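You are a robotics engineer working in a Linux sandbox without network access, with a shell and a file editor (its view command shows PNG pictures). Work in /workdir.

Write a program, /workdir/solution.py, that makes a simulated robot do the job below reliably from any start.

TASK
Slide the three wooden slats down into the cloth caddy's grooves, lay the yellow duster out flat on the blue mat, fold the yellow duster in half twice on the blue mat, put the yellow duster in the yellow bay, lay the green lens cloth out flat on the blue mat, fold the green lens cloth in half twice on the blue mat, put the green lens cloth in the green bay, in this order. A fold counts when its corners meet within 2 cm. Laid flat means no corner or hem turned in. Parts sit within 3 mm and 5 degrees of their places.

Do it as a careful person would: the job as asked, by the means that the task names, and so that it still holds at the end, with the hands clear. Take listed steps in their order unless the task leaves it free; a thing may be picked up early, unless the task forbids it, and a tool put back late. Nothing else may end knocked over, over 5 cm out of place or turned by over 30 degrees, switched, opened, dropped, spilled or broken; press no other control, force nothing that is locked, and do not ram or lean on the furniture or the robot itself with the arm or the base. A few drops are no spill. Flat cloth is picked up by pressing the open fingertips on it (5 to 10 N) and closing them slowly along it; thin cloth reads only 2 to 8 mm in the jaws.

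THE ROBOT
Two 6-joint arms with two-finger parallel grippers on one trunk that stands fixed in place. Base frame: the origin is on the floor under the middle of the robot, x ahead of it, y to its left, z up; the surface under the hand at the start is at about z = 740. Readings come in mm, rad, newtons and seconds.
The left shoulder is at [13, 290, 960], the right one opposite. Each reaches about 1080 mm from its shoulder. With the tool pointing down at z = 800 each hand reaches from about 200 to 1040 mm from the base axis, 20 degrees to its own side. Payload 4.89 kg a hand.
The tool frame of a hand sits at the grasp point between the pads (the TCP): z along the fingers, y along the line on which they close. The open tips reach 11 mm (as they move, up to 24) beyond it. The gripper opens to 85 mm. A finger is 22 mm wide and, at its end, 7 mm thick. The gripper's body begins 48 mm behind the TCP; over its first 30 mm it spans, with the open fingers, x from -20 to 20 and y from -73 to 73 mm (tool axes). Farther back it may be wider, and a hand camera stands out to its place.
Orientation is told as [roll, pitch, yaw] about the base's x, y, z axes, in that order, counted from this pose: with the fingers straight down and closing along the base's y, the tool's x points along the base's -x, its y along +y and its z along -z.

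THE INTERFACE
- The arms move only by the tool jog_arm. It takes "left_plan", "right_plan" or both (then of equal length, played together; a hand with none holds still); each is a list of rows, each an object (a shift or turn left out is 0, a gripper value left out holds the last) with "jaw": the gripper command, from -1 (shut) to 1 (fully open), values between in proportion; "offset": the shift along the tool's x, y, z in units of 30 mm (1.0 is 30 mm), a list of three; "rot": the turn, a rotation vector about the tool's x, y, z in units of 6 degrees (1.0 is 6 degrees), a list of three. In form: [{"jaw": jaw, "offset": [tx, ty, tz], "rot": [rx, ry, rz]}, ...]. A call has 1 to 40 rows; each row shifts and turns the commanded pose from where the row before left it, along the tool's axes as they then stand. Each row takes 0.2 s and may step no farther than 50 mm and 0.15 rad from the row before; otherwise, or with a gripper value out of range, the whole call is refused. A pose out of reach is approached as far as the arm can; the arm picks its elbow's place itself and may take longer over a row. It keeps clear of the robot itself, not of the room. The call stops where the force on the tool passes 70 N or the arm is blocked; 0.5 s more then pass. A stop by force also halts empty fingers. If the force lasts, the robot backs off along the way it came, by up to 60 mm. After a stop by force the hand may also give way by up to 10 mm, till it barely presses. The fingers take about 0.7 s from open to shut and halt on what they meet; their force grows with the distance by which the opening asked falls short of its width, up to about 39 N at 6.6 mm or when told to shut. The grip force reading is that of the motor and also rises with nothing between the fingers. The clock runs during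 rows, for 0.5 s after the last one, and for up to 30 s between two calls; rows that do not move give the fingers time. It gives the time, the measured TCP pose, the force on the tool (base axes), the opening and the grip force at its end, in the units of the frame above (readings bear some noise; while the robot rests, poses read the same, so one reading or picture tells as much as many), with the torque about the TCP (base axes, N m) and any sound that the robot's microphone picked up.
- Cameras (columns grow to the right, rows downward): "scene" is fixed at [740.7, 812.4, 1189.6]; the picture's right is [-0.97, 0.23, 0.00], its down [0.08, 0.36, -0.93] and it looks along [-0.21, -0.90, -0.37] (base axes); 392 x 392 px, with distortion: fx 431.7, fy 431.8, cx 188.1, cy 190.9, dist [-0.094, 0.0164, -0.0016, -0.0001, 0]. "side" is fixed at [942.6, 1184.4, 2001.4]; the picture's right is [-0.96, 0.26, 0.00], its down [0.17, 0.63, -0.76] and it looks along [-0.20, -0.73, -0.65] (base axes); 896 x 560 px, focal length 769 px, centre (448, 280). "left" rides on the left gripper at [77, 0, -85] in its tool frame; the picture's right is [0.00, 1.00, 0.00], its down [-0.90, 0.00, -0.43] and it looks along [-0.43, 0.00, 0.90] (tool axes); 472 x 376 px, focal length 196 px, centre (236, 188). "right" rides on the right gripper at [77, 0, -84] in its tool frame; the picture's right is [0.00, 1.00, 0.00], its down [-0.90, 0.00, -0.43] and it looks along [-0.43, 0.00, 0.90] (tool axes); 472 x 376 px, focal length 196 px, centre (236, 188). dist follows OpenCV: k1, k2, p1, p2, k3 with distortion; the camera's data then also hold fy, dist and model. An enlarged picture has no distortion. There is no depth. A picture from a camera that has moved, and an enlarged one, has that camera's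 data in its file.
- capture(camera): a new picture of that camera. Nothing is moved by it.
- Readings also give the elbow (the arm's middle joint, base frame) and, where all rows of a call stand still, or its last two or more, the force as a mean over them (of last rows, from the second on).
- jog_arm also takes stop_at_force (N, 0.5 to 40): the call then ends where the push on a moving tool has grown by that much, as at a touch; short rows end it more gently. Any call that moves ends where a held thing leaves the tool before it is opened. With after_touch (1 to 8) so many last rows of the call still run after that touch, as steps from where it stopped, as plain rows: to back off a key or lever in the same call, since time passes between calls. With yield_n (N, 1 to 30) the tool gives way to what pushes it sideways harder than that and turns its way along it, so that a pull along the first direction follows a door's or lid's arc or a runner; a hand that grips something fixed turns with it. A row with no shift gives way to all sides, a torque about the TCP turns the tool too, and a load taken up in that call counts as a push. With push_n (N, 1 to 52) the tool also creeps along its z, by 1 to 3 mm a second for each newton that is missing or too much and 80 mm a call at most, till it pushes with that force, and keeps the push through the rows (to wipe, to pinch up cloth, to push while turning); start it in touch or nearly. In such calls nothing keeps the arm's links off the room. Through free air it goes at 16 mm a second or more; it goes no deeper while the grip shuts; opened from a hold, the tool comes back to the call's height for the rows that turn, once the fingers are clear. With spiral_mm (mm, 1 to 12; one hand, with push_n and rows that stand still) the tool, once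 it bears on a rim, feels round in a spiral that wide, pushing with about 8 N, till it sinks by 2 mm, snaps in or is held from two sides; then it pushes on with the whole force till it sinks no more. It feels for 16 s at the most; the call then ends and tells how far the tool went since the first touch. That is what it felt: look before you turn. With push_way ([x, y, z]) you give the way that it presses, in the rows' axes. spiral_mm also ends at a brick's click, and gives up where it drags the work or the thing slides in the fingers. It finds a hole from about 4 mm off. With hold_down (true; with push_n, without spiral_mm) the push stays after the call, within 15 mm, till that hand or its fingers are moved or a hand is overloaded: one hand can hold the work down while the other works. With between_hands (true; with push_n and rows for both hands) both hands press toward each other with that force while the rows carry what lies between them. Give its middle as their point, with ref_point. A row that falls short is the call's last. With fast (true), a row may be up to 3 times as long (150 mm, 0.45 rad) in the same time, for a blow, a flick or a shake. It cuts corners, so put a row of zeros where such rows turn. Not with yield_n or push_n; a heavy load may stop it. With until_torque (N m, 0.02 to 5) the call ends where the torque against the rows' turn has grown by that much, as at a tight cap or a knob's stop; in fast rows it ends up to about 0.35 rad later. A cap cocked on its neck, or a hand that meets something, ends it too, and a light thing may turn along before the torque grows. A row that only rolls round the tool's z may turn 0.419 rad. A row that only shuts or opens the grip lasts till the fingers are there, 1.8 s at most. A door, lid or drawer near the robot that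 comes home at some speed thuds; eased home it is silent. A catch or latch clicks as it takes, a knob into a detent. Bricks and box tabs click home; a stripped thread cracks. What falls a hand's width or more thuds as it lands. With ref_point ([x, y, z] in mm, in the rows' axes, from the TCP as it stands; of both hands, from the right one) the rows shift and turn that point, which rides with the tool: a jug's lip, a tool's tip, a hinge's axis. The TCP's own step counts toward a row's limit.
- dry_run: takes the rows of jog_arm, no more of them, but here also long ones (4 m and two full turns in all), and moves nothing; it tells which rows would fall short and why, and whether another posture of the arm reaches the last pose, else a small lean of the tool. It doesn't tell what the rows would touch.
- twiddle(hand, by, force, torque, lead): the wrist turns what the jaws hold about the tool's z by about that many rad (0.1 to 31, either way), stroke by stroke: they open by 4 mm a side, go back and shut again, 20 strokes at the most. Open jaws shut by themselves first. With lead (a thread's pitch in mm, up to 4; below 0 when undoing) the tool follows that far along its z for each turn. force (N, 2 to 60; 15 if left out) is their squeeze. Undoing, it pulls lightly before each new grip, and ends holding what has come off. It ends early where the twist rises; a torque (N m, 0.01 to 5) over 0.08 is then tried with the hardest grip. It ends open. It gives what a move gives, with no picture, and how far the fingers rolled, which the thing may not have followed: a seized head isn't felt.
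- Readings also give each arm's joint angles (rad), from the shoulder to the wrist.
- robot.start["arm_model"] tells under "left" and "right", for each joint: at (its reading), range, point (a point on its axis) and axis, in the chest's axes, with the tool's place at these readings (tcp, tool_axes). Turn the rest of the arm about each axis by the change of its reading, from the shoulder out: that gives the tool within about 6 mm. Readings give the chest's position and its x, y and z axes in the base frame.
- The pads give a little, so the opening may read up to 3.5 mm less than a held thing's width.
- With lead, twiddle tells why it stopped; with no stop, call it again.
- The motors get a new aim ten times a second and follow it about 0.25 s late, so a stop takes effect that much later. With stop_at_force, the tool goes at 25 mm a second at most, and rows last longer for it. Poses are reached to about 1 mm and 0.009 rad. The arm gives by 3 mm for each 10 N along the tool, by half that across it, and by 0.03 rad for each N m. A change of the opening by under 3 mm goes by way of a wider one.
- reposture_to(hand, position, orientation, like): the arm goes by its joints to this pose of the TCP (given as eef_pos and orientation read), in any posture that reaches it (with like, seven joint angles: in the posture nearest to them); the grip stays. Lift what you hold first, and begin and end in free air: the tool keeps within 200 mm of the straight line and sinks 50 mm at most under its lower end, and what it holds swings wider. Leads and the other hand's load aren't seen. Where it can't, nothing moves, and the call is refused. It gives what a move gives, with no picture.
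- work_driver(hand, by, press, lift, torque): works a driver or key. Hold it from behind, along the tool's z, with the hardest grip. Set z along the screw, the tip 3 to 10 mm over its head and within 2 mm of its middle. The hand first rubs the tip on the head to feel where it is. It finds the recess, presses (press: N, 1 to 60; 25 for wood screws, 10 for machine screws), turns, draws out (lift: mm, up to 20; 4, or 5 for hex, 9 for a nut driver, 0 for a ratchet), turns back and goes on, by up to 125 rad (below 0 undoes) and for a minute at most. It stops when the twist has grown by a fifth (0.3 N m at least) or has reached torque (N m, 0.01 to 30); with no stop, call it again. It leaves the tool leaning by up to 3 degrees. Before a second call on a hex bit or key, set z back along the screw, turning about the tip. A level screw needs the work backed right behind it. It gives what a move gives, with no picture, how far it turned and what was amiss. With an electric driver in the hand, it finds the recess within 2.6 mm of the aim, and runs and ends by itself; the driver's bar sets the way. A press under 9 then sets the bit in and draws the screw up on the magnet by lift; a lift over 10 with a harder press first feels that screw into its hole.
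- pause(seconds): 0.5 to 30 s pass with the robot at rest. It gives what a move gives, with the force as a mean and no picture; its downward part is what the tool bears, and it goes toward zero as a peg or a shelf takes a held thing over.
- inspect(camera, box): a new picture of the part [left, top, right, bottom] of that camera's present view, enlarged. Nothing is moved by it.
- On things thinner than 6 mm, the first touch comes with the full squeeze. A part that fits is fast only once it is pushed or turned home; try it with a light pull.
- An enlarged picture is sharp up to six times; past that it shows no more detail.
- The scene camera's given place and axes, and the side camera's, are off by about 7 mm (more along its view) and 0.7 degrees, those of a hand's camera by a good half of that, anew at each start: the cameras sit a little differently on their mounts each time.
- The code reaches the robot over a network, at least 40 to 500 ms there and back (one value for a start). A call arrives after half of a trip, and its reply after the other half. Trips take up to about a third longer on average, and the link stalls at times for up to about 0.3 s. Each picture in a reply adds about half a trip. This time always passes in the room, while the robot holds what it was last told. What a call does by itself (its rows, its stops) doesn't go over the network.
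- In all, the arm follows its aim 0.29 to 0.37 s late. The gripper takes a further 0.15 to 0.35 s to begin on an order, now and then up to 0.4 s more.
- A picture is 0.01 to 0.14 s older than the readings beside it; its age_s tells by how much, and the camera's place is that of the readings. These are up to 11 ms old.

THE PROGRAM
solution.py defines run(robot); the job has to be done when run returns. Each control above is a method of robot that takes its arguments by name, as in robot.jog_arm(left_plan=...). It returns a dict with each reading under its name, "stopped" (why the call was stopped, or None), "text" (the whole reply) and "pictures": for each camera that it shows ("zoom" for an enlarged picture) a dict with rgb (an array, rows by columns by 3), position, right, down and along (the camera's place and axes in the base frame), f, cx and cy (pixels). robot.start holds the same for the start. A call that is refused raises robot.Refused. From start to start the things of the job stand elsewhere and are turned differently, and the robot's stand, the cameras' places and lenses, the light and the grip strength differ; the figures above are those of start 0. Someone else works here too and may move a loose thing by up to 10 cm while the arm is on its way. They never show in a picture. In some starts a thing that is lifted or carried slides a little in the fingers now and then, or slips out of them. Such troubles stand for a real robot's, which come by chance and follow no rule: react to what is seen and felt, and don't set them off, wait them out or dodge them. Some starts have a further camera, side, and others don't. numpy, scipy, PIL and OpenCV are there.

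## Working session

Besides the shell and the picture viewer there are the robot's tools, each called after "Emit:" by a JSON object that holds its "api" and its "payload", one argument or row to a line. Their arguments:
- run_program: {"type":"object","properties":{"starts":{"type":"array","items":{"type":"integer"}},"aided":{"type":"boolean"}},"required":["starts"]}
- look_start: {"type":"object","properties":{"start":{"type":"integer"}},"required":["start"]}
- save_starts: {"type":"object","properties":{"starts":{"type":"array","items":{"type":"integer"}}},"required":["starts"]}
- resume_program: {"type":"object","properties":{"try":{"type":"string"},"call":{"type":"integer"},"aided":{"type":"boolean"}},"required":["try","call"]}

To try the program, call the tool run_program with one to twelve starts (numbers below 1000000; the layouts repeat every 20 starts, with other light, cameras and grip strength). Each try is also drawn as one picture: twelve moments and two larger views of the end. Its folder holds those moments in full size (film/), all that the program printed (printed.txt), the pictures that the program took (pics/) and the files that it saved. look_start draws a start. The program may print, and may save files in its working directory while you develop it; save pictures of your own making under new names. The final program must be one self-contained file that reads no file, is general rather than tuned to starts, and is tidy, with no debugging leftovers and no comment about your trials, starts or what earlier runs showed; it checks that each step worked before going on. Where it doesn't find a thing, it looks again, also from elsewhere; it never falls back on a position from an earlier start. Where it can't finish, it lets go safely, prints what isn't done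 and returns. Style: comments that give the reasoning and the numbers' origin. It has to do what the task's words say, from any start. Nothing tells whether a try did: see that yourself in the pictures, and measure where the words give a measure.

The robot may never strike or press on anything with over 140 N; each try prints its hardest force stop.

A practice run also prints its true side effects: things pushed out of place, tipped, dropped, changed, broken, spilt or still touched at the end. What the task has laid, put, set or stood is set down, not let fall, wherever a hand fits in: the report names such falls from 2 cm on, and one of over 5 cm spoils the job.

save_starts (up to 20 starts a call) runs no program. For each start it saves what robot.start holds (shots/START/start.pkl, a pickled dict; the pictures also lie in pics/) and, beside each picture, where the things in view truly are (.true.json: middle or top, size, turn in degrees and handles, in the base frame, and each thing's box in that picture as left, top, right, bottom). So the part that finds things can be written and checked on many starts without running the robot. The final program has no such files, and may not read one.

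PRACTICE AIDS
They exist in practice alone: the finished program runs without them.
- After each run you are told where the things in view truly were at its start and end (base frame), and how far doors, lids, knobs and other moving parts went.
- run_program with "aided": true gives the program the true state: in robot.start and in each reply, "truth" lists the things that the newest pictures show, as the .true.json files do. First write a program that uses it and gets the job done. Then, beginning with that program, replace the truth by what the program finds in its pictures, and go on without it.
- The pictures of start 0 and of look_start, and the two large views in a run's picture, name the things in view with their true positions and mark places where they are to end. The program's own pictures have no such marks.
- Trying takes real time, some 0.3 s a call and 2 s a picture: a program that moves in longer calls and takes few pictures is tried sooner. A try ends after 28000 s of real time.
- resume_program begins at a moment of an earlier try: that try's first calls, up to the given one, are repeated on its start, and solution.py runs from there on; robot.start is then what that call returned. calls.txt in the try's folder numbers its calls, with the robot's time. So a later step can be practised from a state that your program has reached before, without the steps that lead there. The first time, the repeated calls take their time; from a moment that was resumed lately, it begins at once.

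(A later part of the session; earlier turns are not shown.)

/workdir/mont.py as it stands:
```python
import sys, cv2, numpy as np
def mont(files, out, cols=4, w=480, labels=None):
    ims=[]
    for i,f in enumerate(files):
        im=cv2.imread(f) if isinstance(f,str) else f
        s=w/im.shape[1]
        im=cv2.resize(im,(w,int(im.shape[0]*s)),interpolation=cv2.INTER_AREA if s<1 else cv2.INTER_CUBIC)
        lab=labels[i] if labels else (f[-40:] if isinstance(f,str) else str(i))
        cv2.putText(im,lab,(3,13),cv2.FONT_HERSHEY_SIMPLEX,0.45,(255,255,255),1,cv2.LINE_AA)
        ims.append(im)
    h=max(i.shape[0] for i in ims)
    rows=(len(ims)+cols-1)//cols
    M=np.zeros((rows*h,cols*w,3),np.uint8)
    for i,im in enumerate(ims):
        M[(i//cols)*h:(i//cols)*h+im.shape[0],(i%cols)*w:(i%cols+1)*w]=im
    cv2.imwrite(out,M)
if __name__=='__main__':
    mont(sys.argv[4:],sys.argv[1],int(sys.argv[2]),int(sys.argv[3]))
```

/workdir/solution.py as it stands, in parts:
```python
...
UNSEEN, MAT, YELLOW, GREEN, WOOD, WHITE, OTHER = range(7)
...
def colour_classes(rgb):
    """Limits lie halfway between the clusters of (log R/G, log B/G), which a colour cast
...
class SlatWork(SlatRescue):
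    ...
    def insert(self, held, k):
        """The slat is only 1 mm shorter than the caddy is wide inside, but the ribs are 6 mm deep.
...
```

View /workdir/v/m.png

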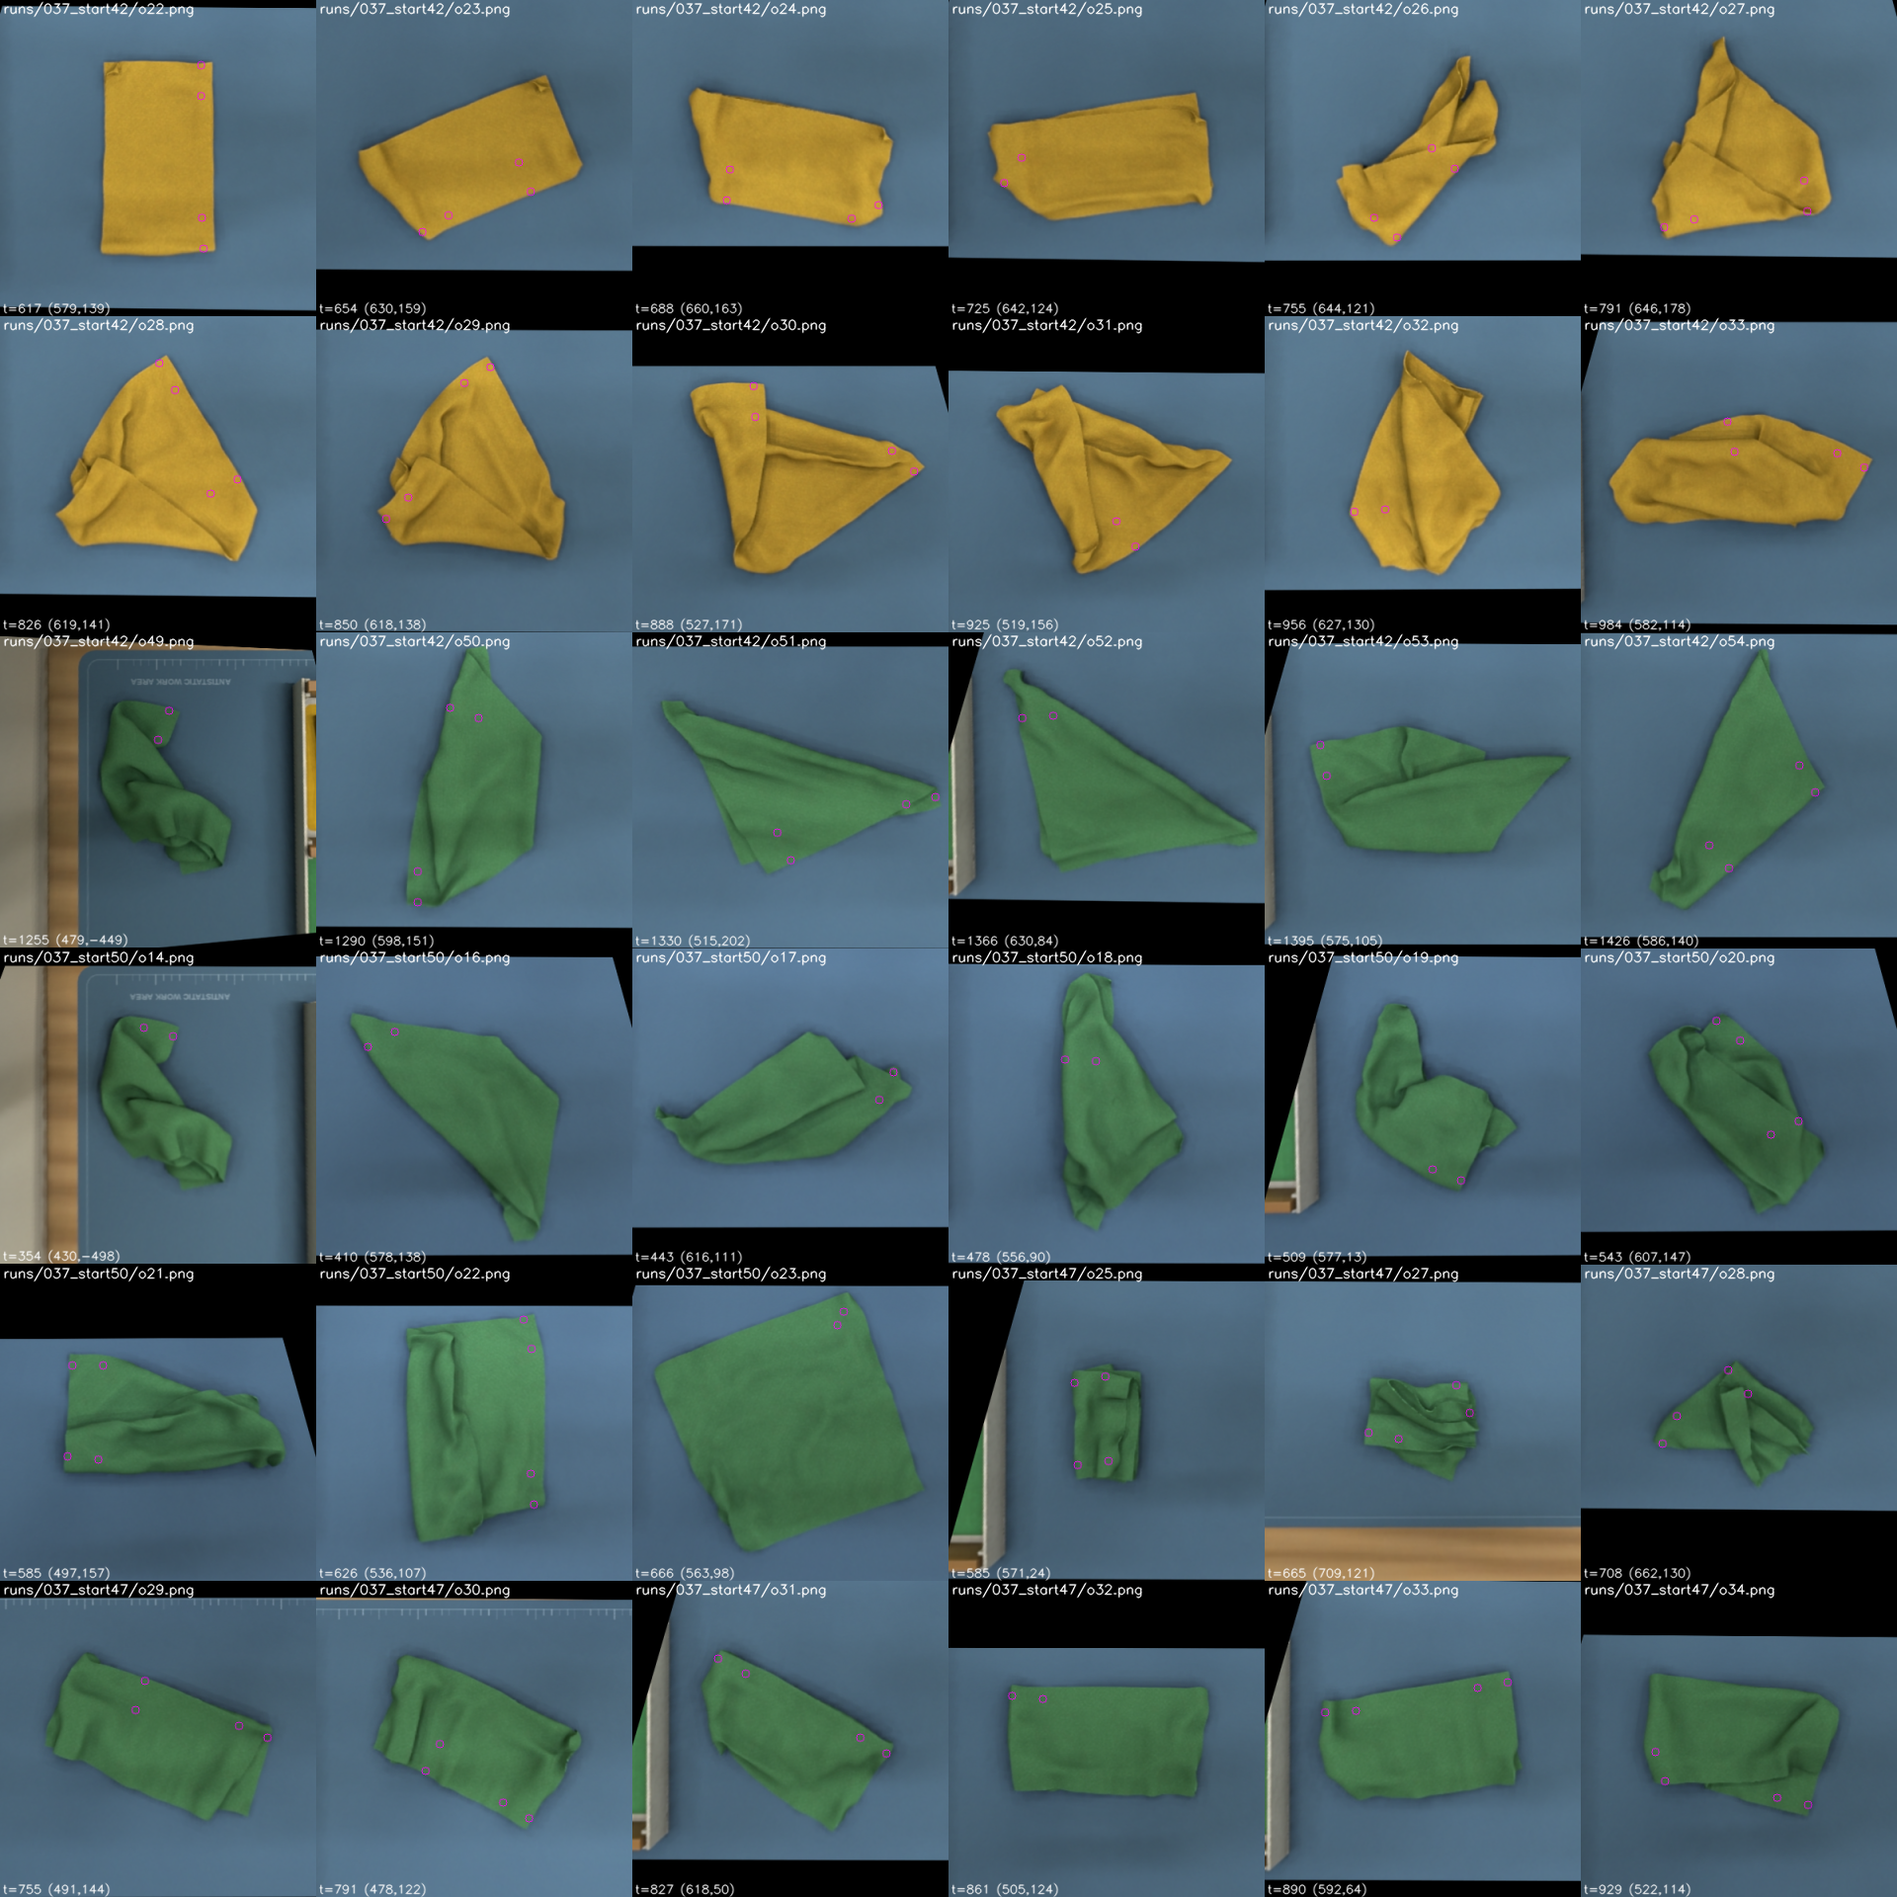

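```bash
cd /workdir; cat > dbl.py <<'E'
import glob,re,sys,cv2,numpy as np
sys.path.insert(0,'/workdir'); import os; os.chdir('/tmp/fk')
from solution import colour_classes,YELLOW,GREEN,ndimage
os.chdir('/workdir')
rows=[]
for d in sorted(glob.glob('runs/03[3-7]*')):
    L=[l.strip() for l in open(d+'/log.txt') if l.startswith('#')]
    for i,l in enumerate(L):
        if ' outline up' in l:
            s=float(l.split()[3])
            if s>0.56: continue
            nx=[j for j in range(i+1,min(i+9,len(L))) if ' outline ' in L[j]]
            if not nx: continue
            pin=[x for x in L[i:nx[0]] if 'pinched' in x]
            if not pin: continue
            v=[float(x) for x in re.findall(r'[\d.]+',pin[0].split(']')[-2])]
            if min(v)<1.25 or any('spot' in x for x in L[max(i-3,0):i]): continue
            n=int(L[i-1].split()[2]); f='%s/o%02d.png'%(d,n); im=cv2.imread(f)
            lab=colour_classes(im[...,::-1].astype(np.float32)/1.15); m=np.isin(lab,(YELLOW,GREEN)); m=ndimage.binary_closing(m,iterations=2)
            p,c=ndimage.label(m); m=ndimage.binary_fill_holes(p==1+np.argmax(ndimage.sum(m,p,range(1,c+1))))
            pts=np.argwhere(m).astype(np.float32); hull=cv2.convexHull(pts); A=m.sum()
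            (_,_),(a,b),_=cv2.minAreaRect(hull); tri=cv2.minEnclosingTriangle(hull)[0]
            rows.append((round(max(A/a/b,A/tri),2),round(A/cv2.contourArea(hull),2),s,float(L[nx[0]].split()[3]),v,f))
rows.sort(reverse=True)
for r in rows[:70]: print(*r)
for lo,hi in((0,.7),(.7,.75),(.75,.8),(.8,.84),(.84,.88),(.88,1.1)):
    for n in(1,2):
        r=[x for x in rows if lo<=x[0]<hi and len(x[4])==n]; print(lo,hi,n,len(r),np.mean([x[3]>.6 for x in r]).round(2))
for lo,hi in((0,2.4),(2.4,2.9),(2.9,4),(4,99)):
    r=[x for x in rows if lo<=max(x[4])<hi and len(x[4])==2]; print('open',lo,hi,len(r),np.mean([x[3]>.6 for x in r]).round(2))
E
python3 dbl.py 2>&1 | grep -v Warn
```

```text
0.97 0.99 0.497 0.55 [1.8, 3.9] runs/034_start174/o41.png
0.97 0.99 0.491 0.462 [2.1, 4.7] runs/034_start178/o13.png
0.95 0.99 0.476 0.991 [2.6, 2.9] runs/037_start53/o17.png
0.95 0.98 0.493 0.512 [1.9, 2.3] runs/034_start178/o30.png
0.95 0.98 0.469 0.52 [2.1, 2.2] runs/037_start43/o44.png
0.95 0.98 0.445 0.434 [6.5, 5.0] runs/037_start42/o22.png
0.94 0.99 0.49 0.949 [1.9, 2.9] runs/034_start173/o09.png
0.94 0.99 0.469 0.99 [3.0, 2.9] runs/034_start175/o14.png
0.94 0.99 0.436 0.43 [4.4] runs/037_start47/o32.png
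0.94 0.98 0.247 0.306 [2.6, 2.7] runs/034_start183/o07.png
0.93 0.99 0.475 0.98 [1.7, 2.4] runs/034_start181/o09.png
0.93 0.99 0.452 0.508 [2.2, 6.0] runs/034_start183/o28.png
0.93 0.98 0.456 0.531 [2.7, 1.6] runs/034_start175/o38.png
0.93 0.97 0.481 0.389 [1.8, 2.2] runs/035_start195/o08.png
0.92 0.99 0.526 0.553 [1.6, 2.1] runs/034_start174/o47.png
0.92 0.99 0.488 0.964 [2.0, 2.3] runs/036_start38/o31.png
0.92 0.99 0.27 0.276 [3.6, 3.5] runs/034_start178/o08.png
0.92 0.98 0.462 0.987 [2.1, 2.6] runs/034_start178/o14.png
0.91 0.98 0.468 0.443 [4.6, 2.8] runs/034_start183/o42.png
0.91 0.98 0.434 0.416 [4.2, 3.5] runs/037_start42/o23.png
0.91 0.98 0.43 0.429 [1.5, 4.9] runs/037_start47/o33.png
0.91 0.98 0.153 0.17 [4.7, 2.9] runs/037_start47/o25.png
0.91 0.97 0.496 0.492 [1.5, 3.0] runs/034_start173/o19.png
0.91 0.96 0.531 0.963 [2.5, 2.6] runs/034_start175/o39.png
0.91 0.96 0.443 0.473 [2.4, 3.8] runs/034_start183/o43.png
0.9 0.97 0.454 0.481 [4.0, 3.0] runs/035_start195/o07.png
0.9 0.96 0.472 0.424 [2.7, 2.9] runs/037_start47/o29.png
0.89 0.98 0.269 0.325 [2.5, 4.7] runs/034_start181/o41.png
0.89 0.98 0.269 0.257 [2.3, 6.2] runs/034_start172/o15.png
0.89 0.96 0.424 0.384 [10.1, 3.7] runs/037_start47/o30.png
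0.89 0.93 0.511 0.618 [2.4, 3.0] runs/036_start21/o03.png
0.89 0.9 0.475 0.474 [1.7] runs/037_start42/o52.png
0.88 0.98 0.27 0.27 [5.1, 2.2] runs/034_start178/o07.png
0.88 0.97 0.538 0.435 [2.1] runs/034_start174/o45.png
0.88 0.97 0.45 0.262 [3.7] runs/037_start42/o25.png
0.88 0.96 0.512 0.5 [2.0, 2.6] runs/034_start178/o31.png
0.87 0.99 0.17 0.176 [4.5, 12.1] runs/037_start47/o26.png
0.87 0.98 0.416 0.45 [2.3, 2.1] runs/037_start42/o24.png
0.87 0.97 0.515 0.965 [2.8, 2.2] runs/034_start183/o09.png
0.87 0.97 0.261 0.259 [2.4, 2.6] runs/034_start175/o19.png
0.87 0.96 0.492 0.954 [2.6, 2.4] runs/034_start173/o20.png
0.87 0.91 0.493 0.78 [2.5, 3.7] runs/037_start41/o03.png
0.87 0.89 0.45 0.475 [1.8, 3.3] runs/037_start42/o51.png
0.86 0.98 0.246 0.248 [3.3, 2.3] runs/037_start58/o15.png
0.86 0.97 0.429 0.569 [2.3, 2.5] runs/037_start47/o34.png
0.86 0.96 0.546 0.538 [2.4, 2.4] runs/034_start174/o44.png
0.86 0.96 0.263 0.368 [4.2] runs/034_start178/o10.png
0.85 0.98 0.435 0.526 [3.6, 5.2] runs/034_start174/o46.png
0.85 0.98 0.384 0.436 [2.8, 12.8] runs/037_start47/o31.png
0.85 0.97 0.55 0.547 [2.9, 3.7] runs/034_start174/o42.png
0.85 0.97 0.52 0.849 [2.2, 5.7] runs/037_start43/o45.png
0.85 0.96 0.547 0.546 [3.0, 4.3] runs/034_start174/o43.png
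0.85 0.96 0.484 0.988 [2.7, 2.2] runs/034_start179/o14.png
0.85 0.96 0.276 0.263 [2.4, 3.3] runs/034_start178/o09.png
0.85 0.96 0.221 0.355 [3.7, 3.1] runs/034_start180/o09.png
0.85 0.94 0.553 0.924 [2.5, 1.3] runs/034_start174/o48.png
0.85 0.94 0.537 0.488 [2.9, 2.5] runs/036_start38/o30.png
0.84 0.96 0.49 0.497 [3.0, 4.5] runs/037_start42/o29.png
0.84 0.95 0.248 0.29 [3.6, 3.3] runs/037_start58/o16.png
0.84 0.93 0.402 0.68 [2.0, 1.9] runs/034_start174/o19.png
0.83 0.97 0.498 0.951 [2.7, 3.0] runs/034_start183/o20.png
0.83 0.96 0.267 0.462 [1.6, 4.5] runs/034_start175/o36.png
0.83 0.93 0.501 0.829 [2.6, 3.3] runs/034_start182/o26.png
0.83 0.93 0.409 0.404 [2.5, 2.8] runs/037_start42/o54.png
0.83 0.92 0.466 0.393 [3.0] runs/037_start50/o16.png
0.83 0.87 0.422 0.365 [2.3] runs/034_start180/o39.png
0.82 0.95 0.533 0.496 [2.4, 2.1] runs/034_start173/o18.png
0.82 0.92 0.383 0.422 [2.3, 2.9] runs/034_start180/o38.png
0.82 0.89 0.497 0.448 [1.8, 2.6] runs/037_start42/o30.png
0.81 0.97 0.507 0.952 [2.6, 2.9] runs/034_start172/o32.png
0 0.7 1 10 0.1
0 0.7 2 14 0.64
0.7 0.75 1 4 0.0
0.7 0.75 2 19 0.53
0.75 0.8 1 3 0.0
0.75 0.8 2 26 0.62
0.8 0.84 1 2 0.0
0.8 0.84 2 22 0.5
0.84 0.88 1 1 0.0
0.84 0.88 2 23 0.3
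0.88 1.1 1 4 0.0
0.88 1.1 2 32 0.25
open 0 2.4 20 0.65
open 2.4 2.9 43 0.53
open 2.9 4 40 0.5
open 4 99 33 0.15
```

```bash
cd /workdir; R=runs/037_start; python3 mont.py v/m.png 4 450 ${R}41/o14_skim.png ${R}41/o17_skim.png ${R}41/o22_skim.png ${R}41/o26_skim.png ${R}56/o05_skim.png ${R}56/o11_skim.png ${R}56/o15_skim.png ${R}56/o41_skim.png ${R}59/o04_skim.png ${R}59/o27_skim.png ${R}43/o08_skim.png ${R}50/o26_skim.png
```

```text
(no output)
```

View /workdir/v/m.png

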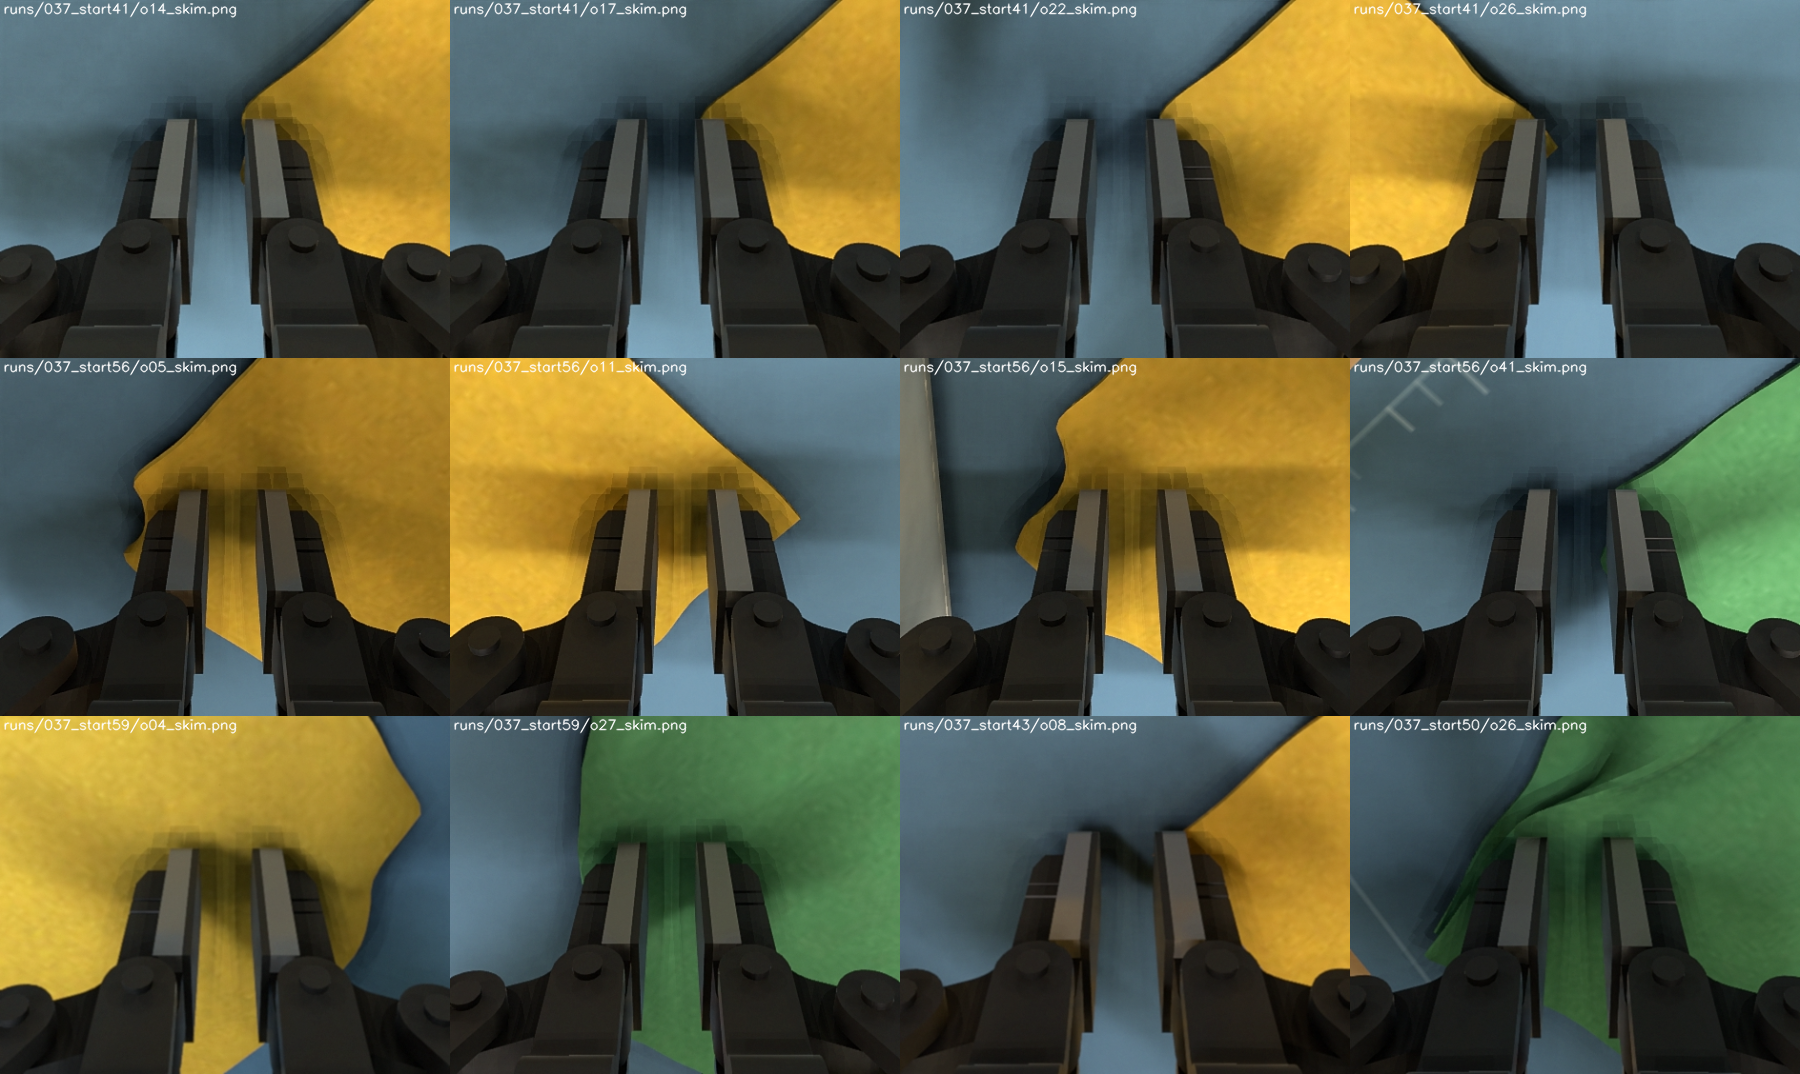

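```bash
cd /workdir; for n in 41 45 54 53; do grep -v '^#' runs/037_start$n/log.txt | awk 'NR%90==0{printf "%s %s; ",$1,$2}'; echo; done; python3 - <<'E' > /tmp/l.txt
import glob,re
out=[]
for d in sorted(glob.glob('/workdir/runs/037*')):
    L=[l.strip() for l in open(d+'/log.txt') if l.startswith('#')]
    O=[(i,l) for i,l in enumerate(L) if ' outline ' in l]
    for (i,a),(j,b) in zip(O,O[1:]):
        if 'outline down' in a and 'outline up' in b and 'FLAT' not in L[min(j+1,len(L)-1)]:
            out+=['%s/o%02d.png'%(d[9:],int(L[k-1].split()[2])) for k in(i,j)]
print(' '.join(out[:48]))
E
python3 mont.py v/m.png 8 250 $(cat /tmp/l.txt)
```

```text
t=251.5 w=508; t=490.8 w=1305; t=715.8 w=1793; t=962.2 w=2479; t=1206.5 w=3112; t=1437.0 w=3586; 
t=211.5 w=403; t=440.1 w=1174; 
t=240.2 w=413; t=499.4 w=1283; 
t=227.3 w=437; t=457.9 w=1147; t=708.7 w=1921; 
```

View /workdir/v/m.png

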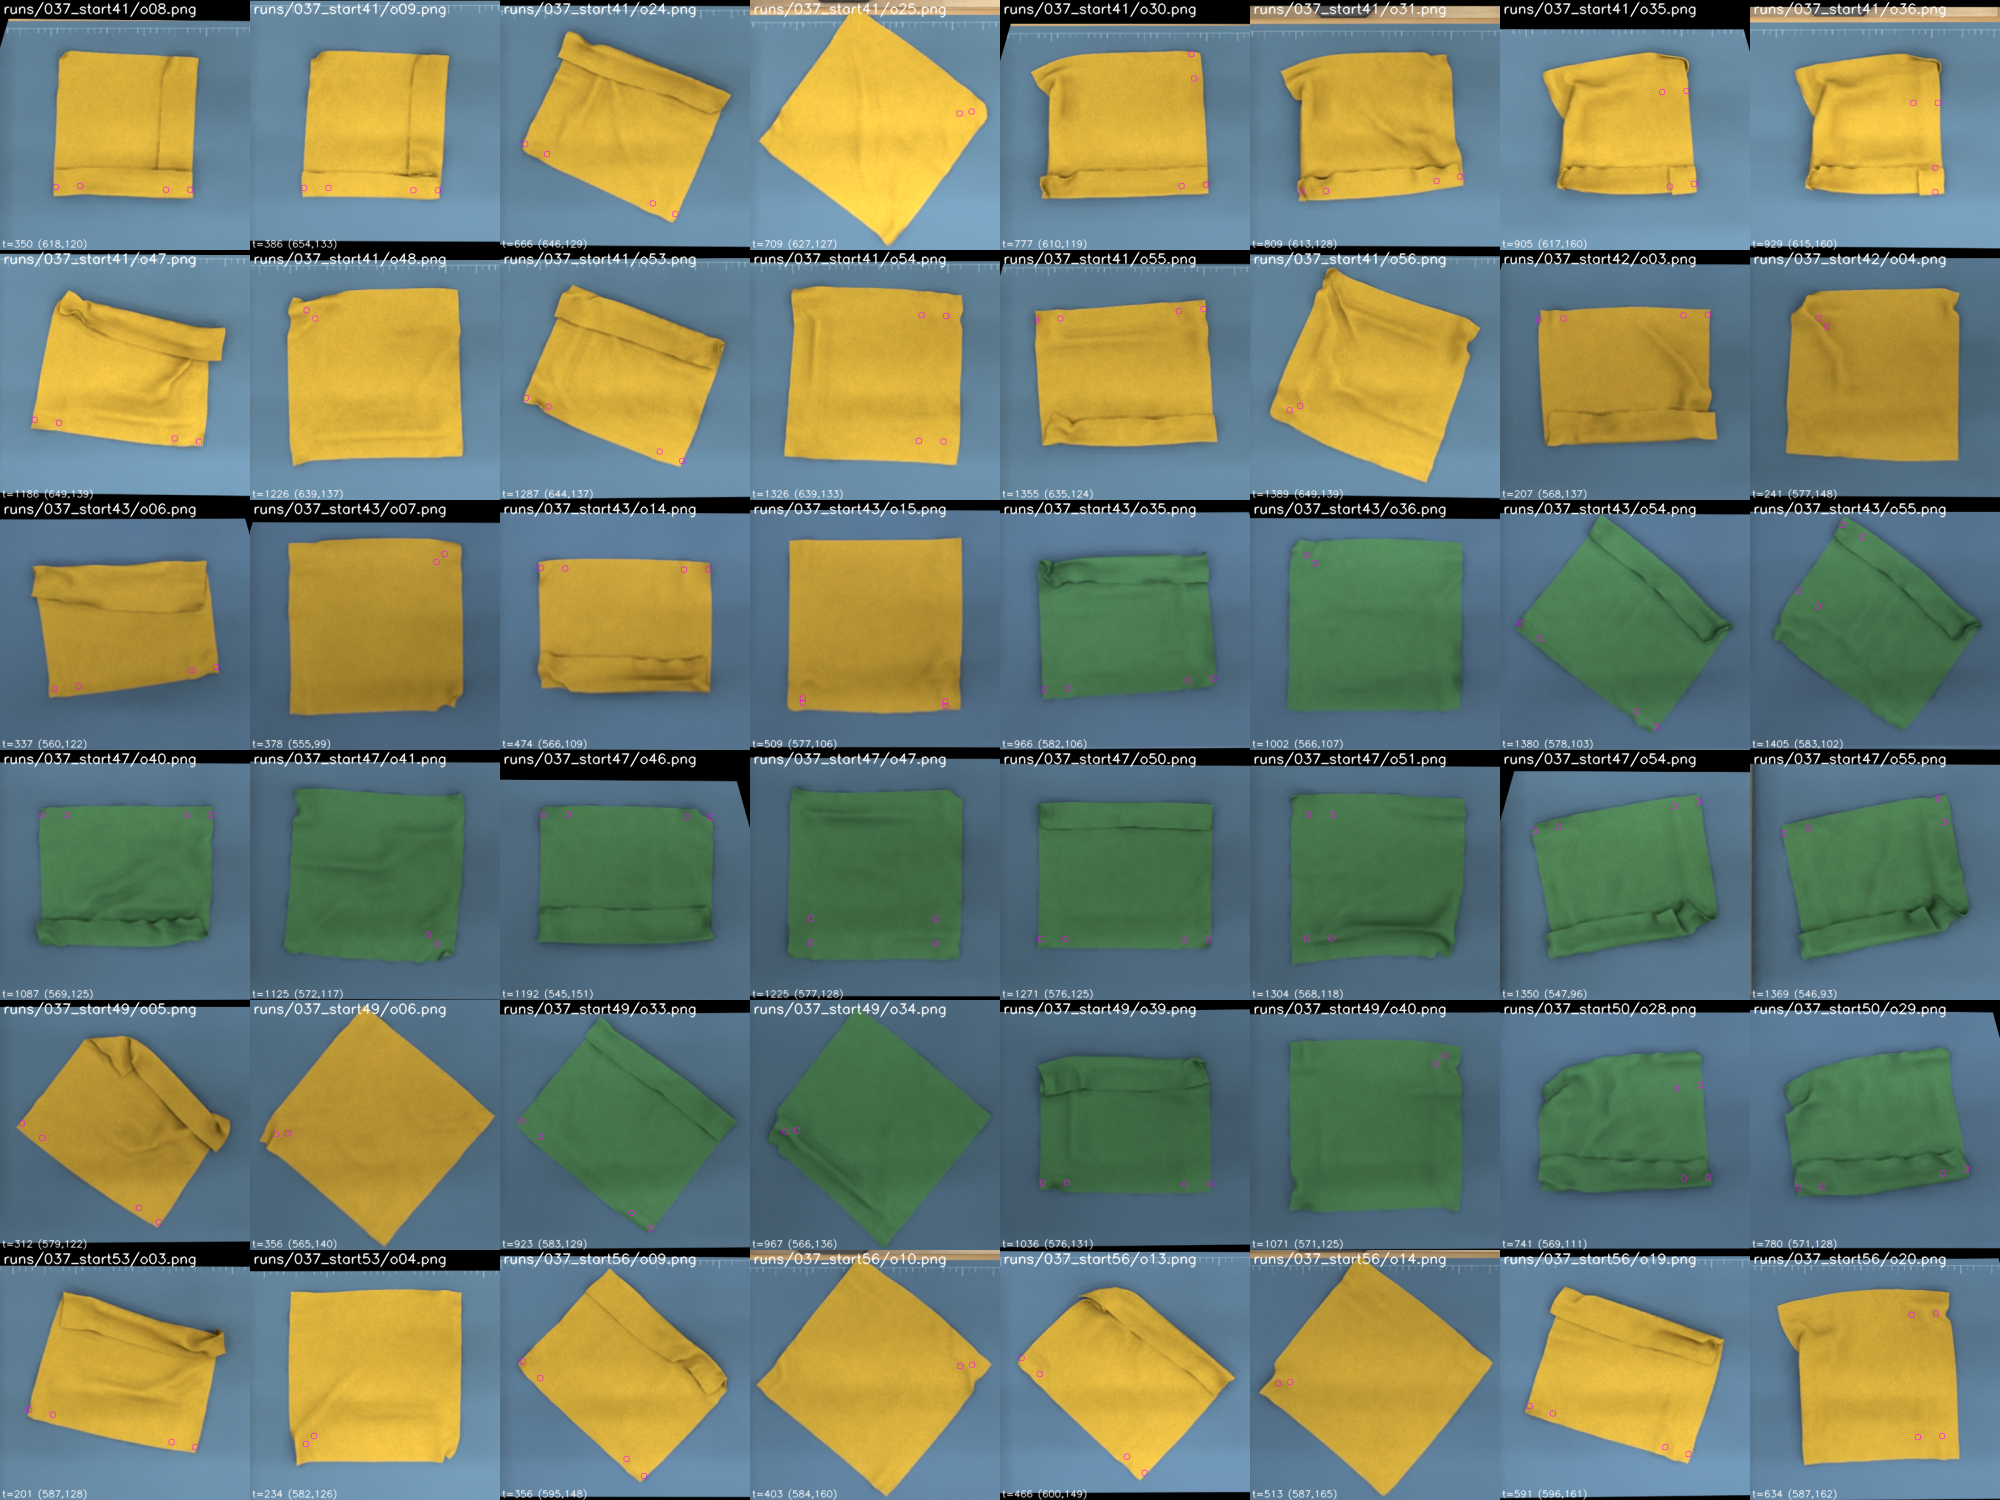

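```bash
cd /workdir; python3 mont.py v/m.png 4 480 runs/037*/o*_bay.png
```

```text
(no output)
```

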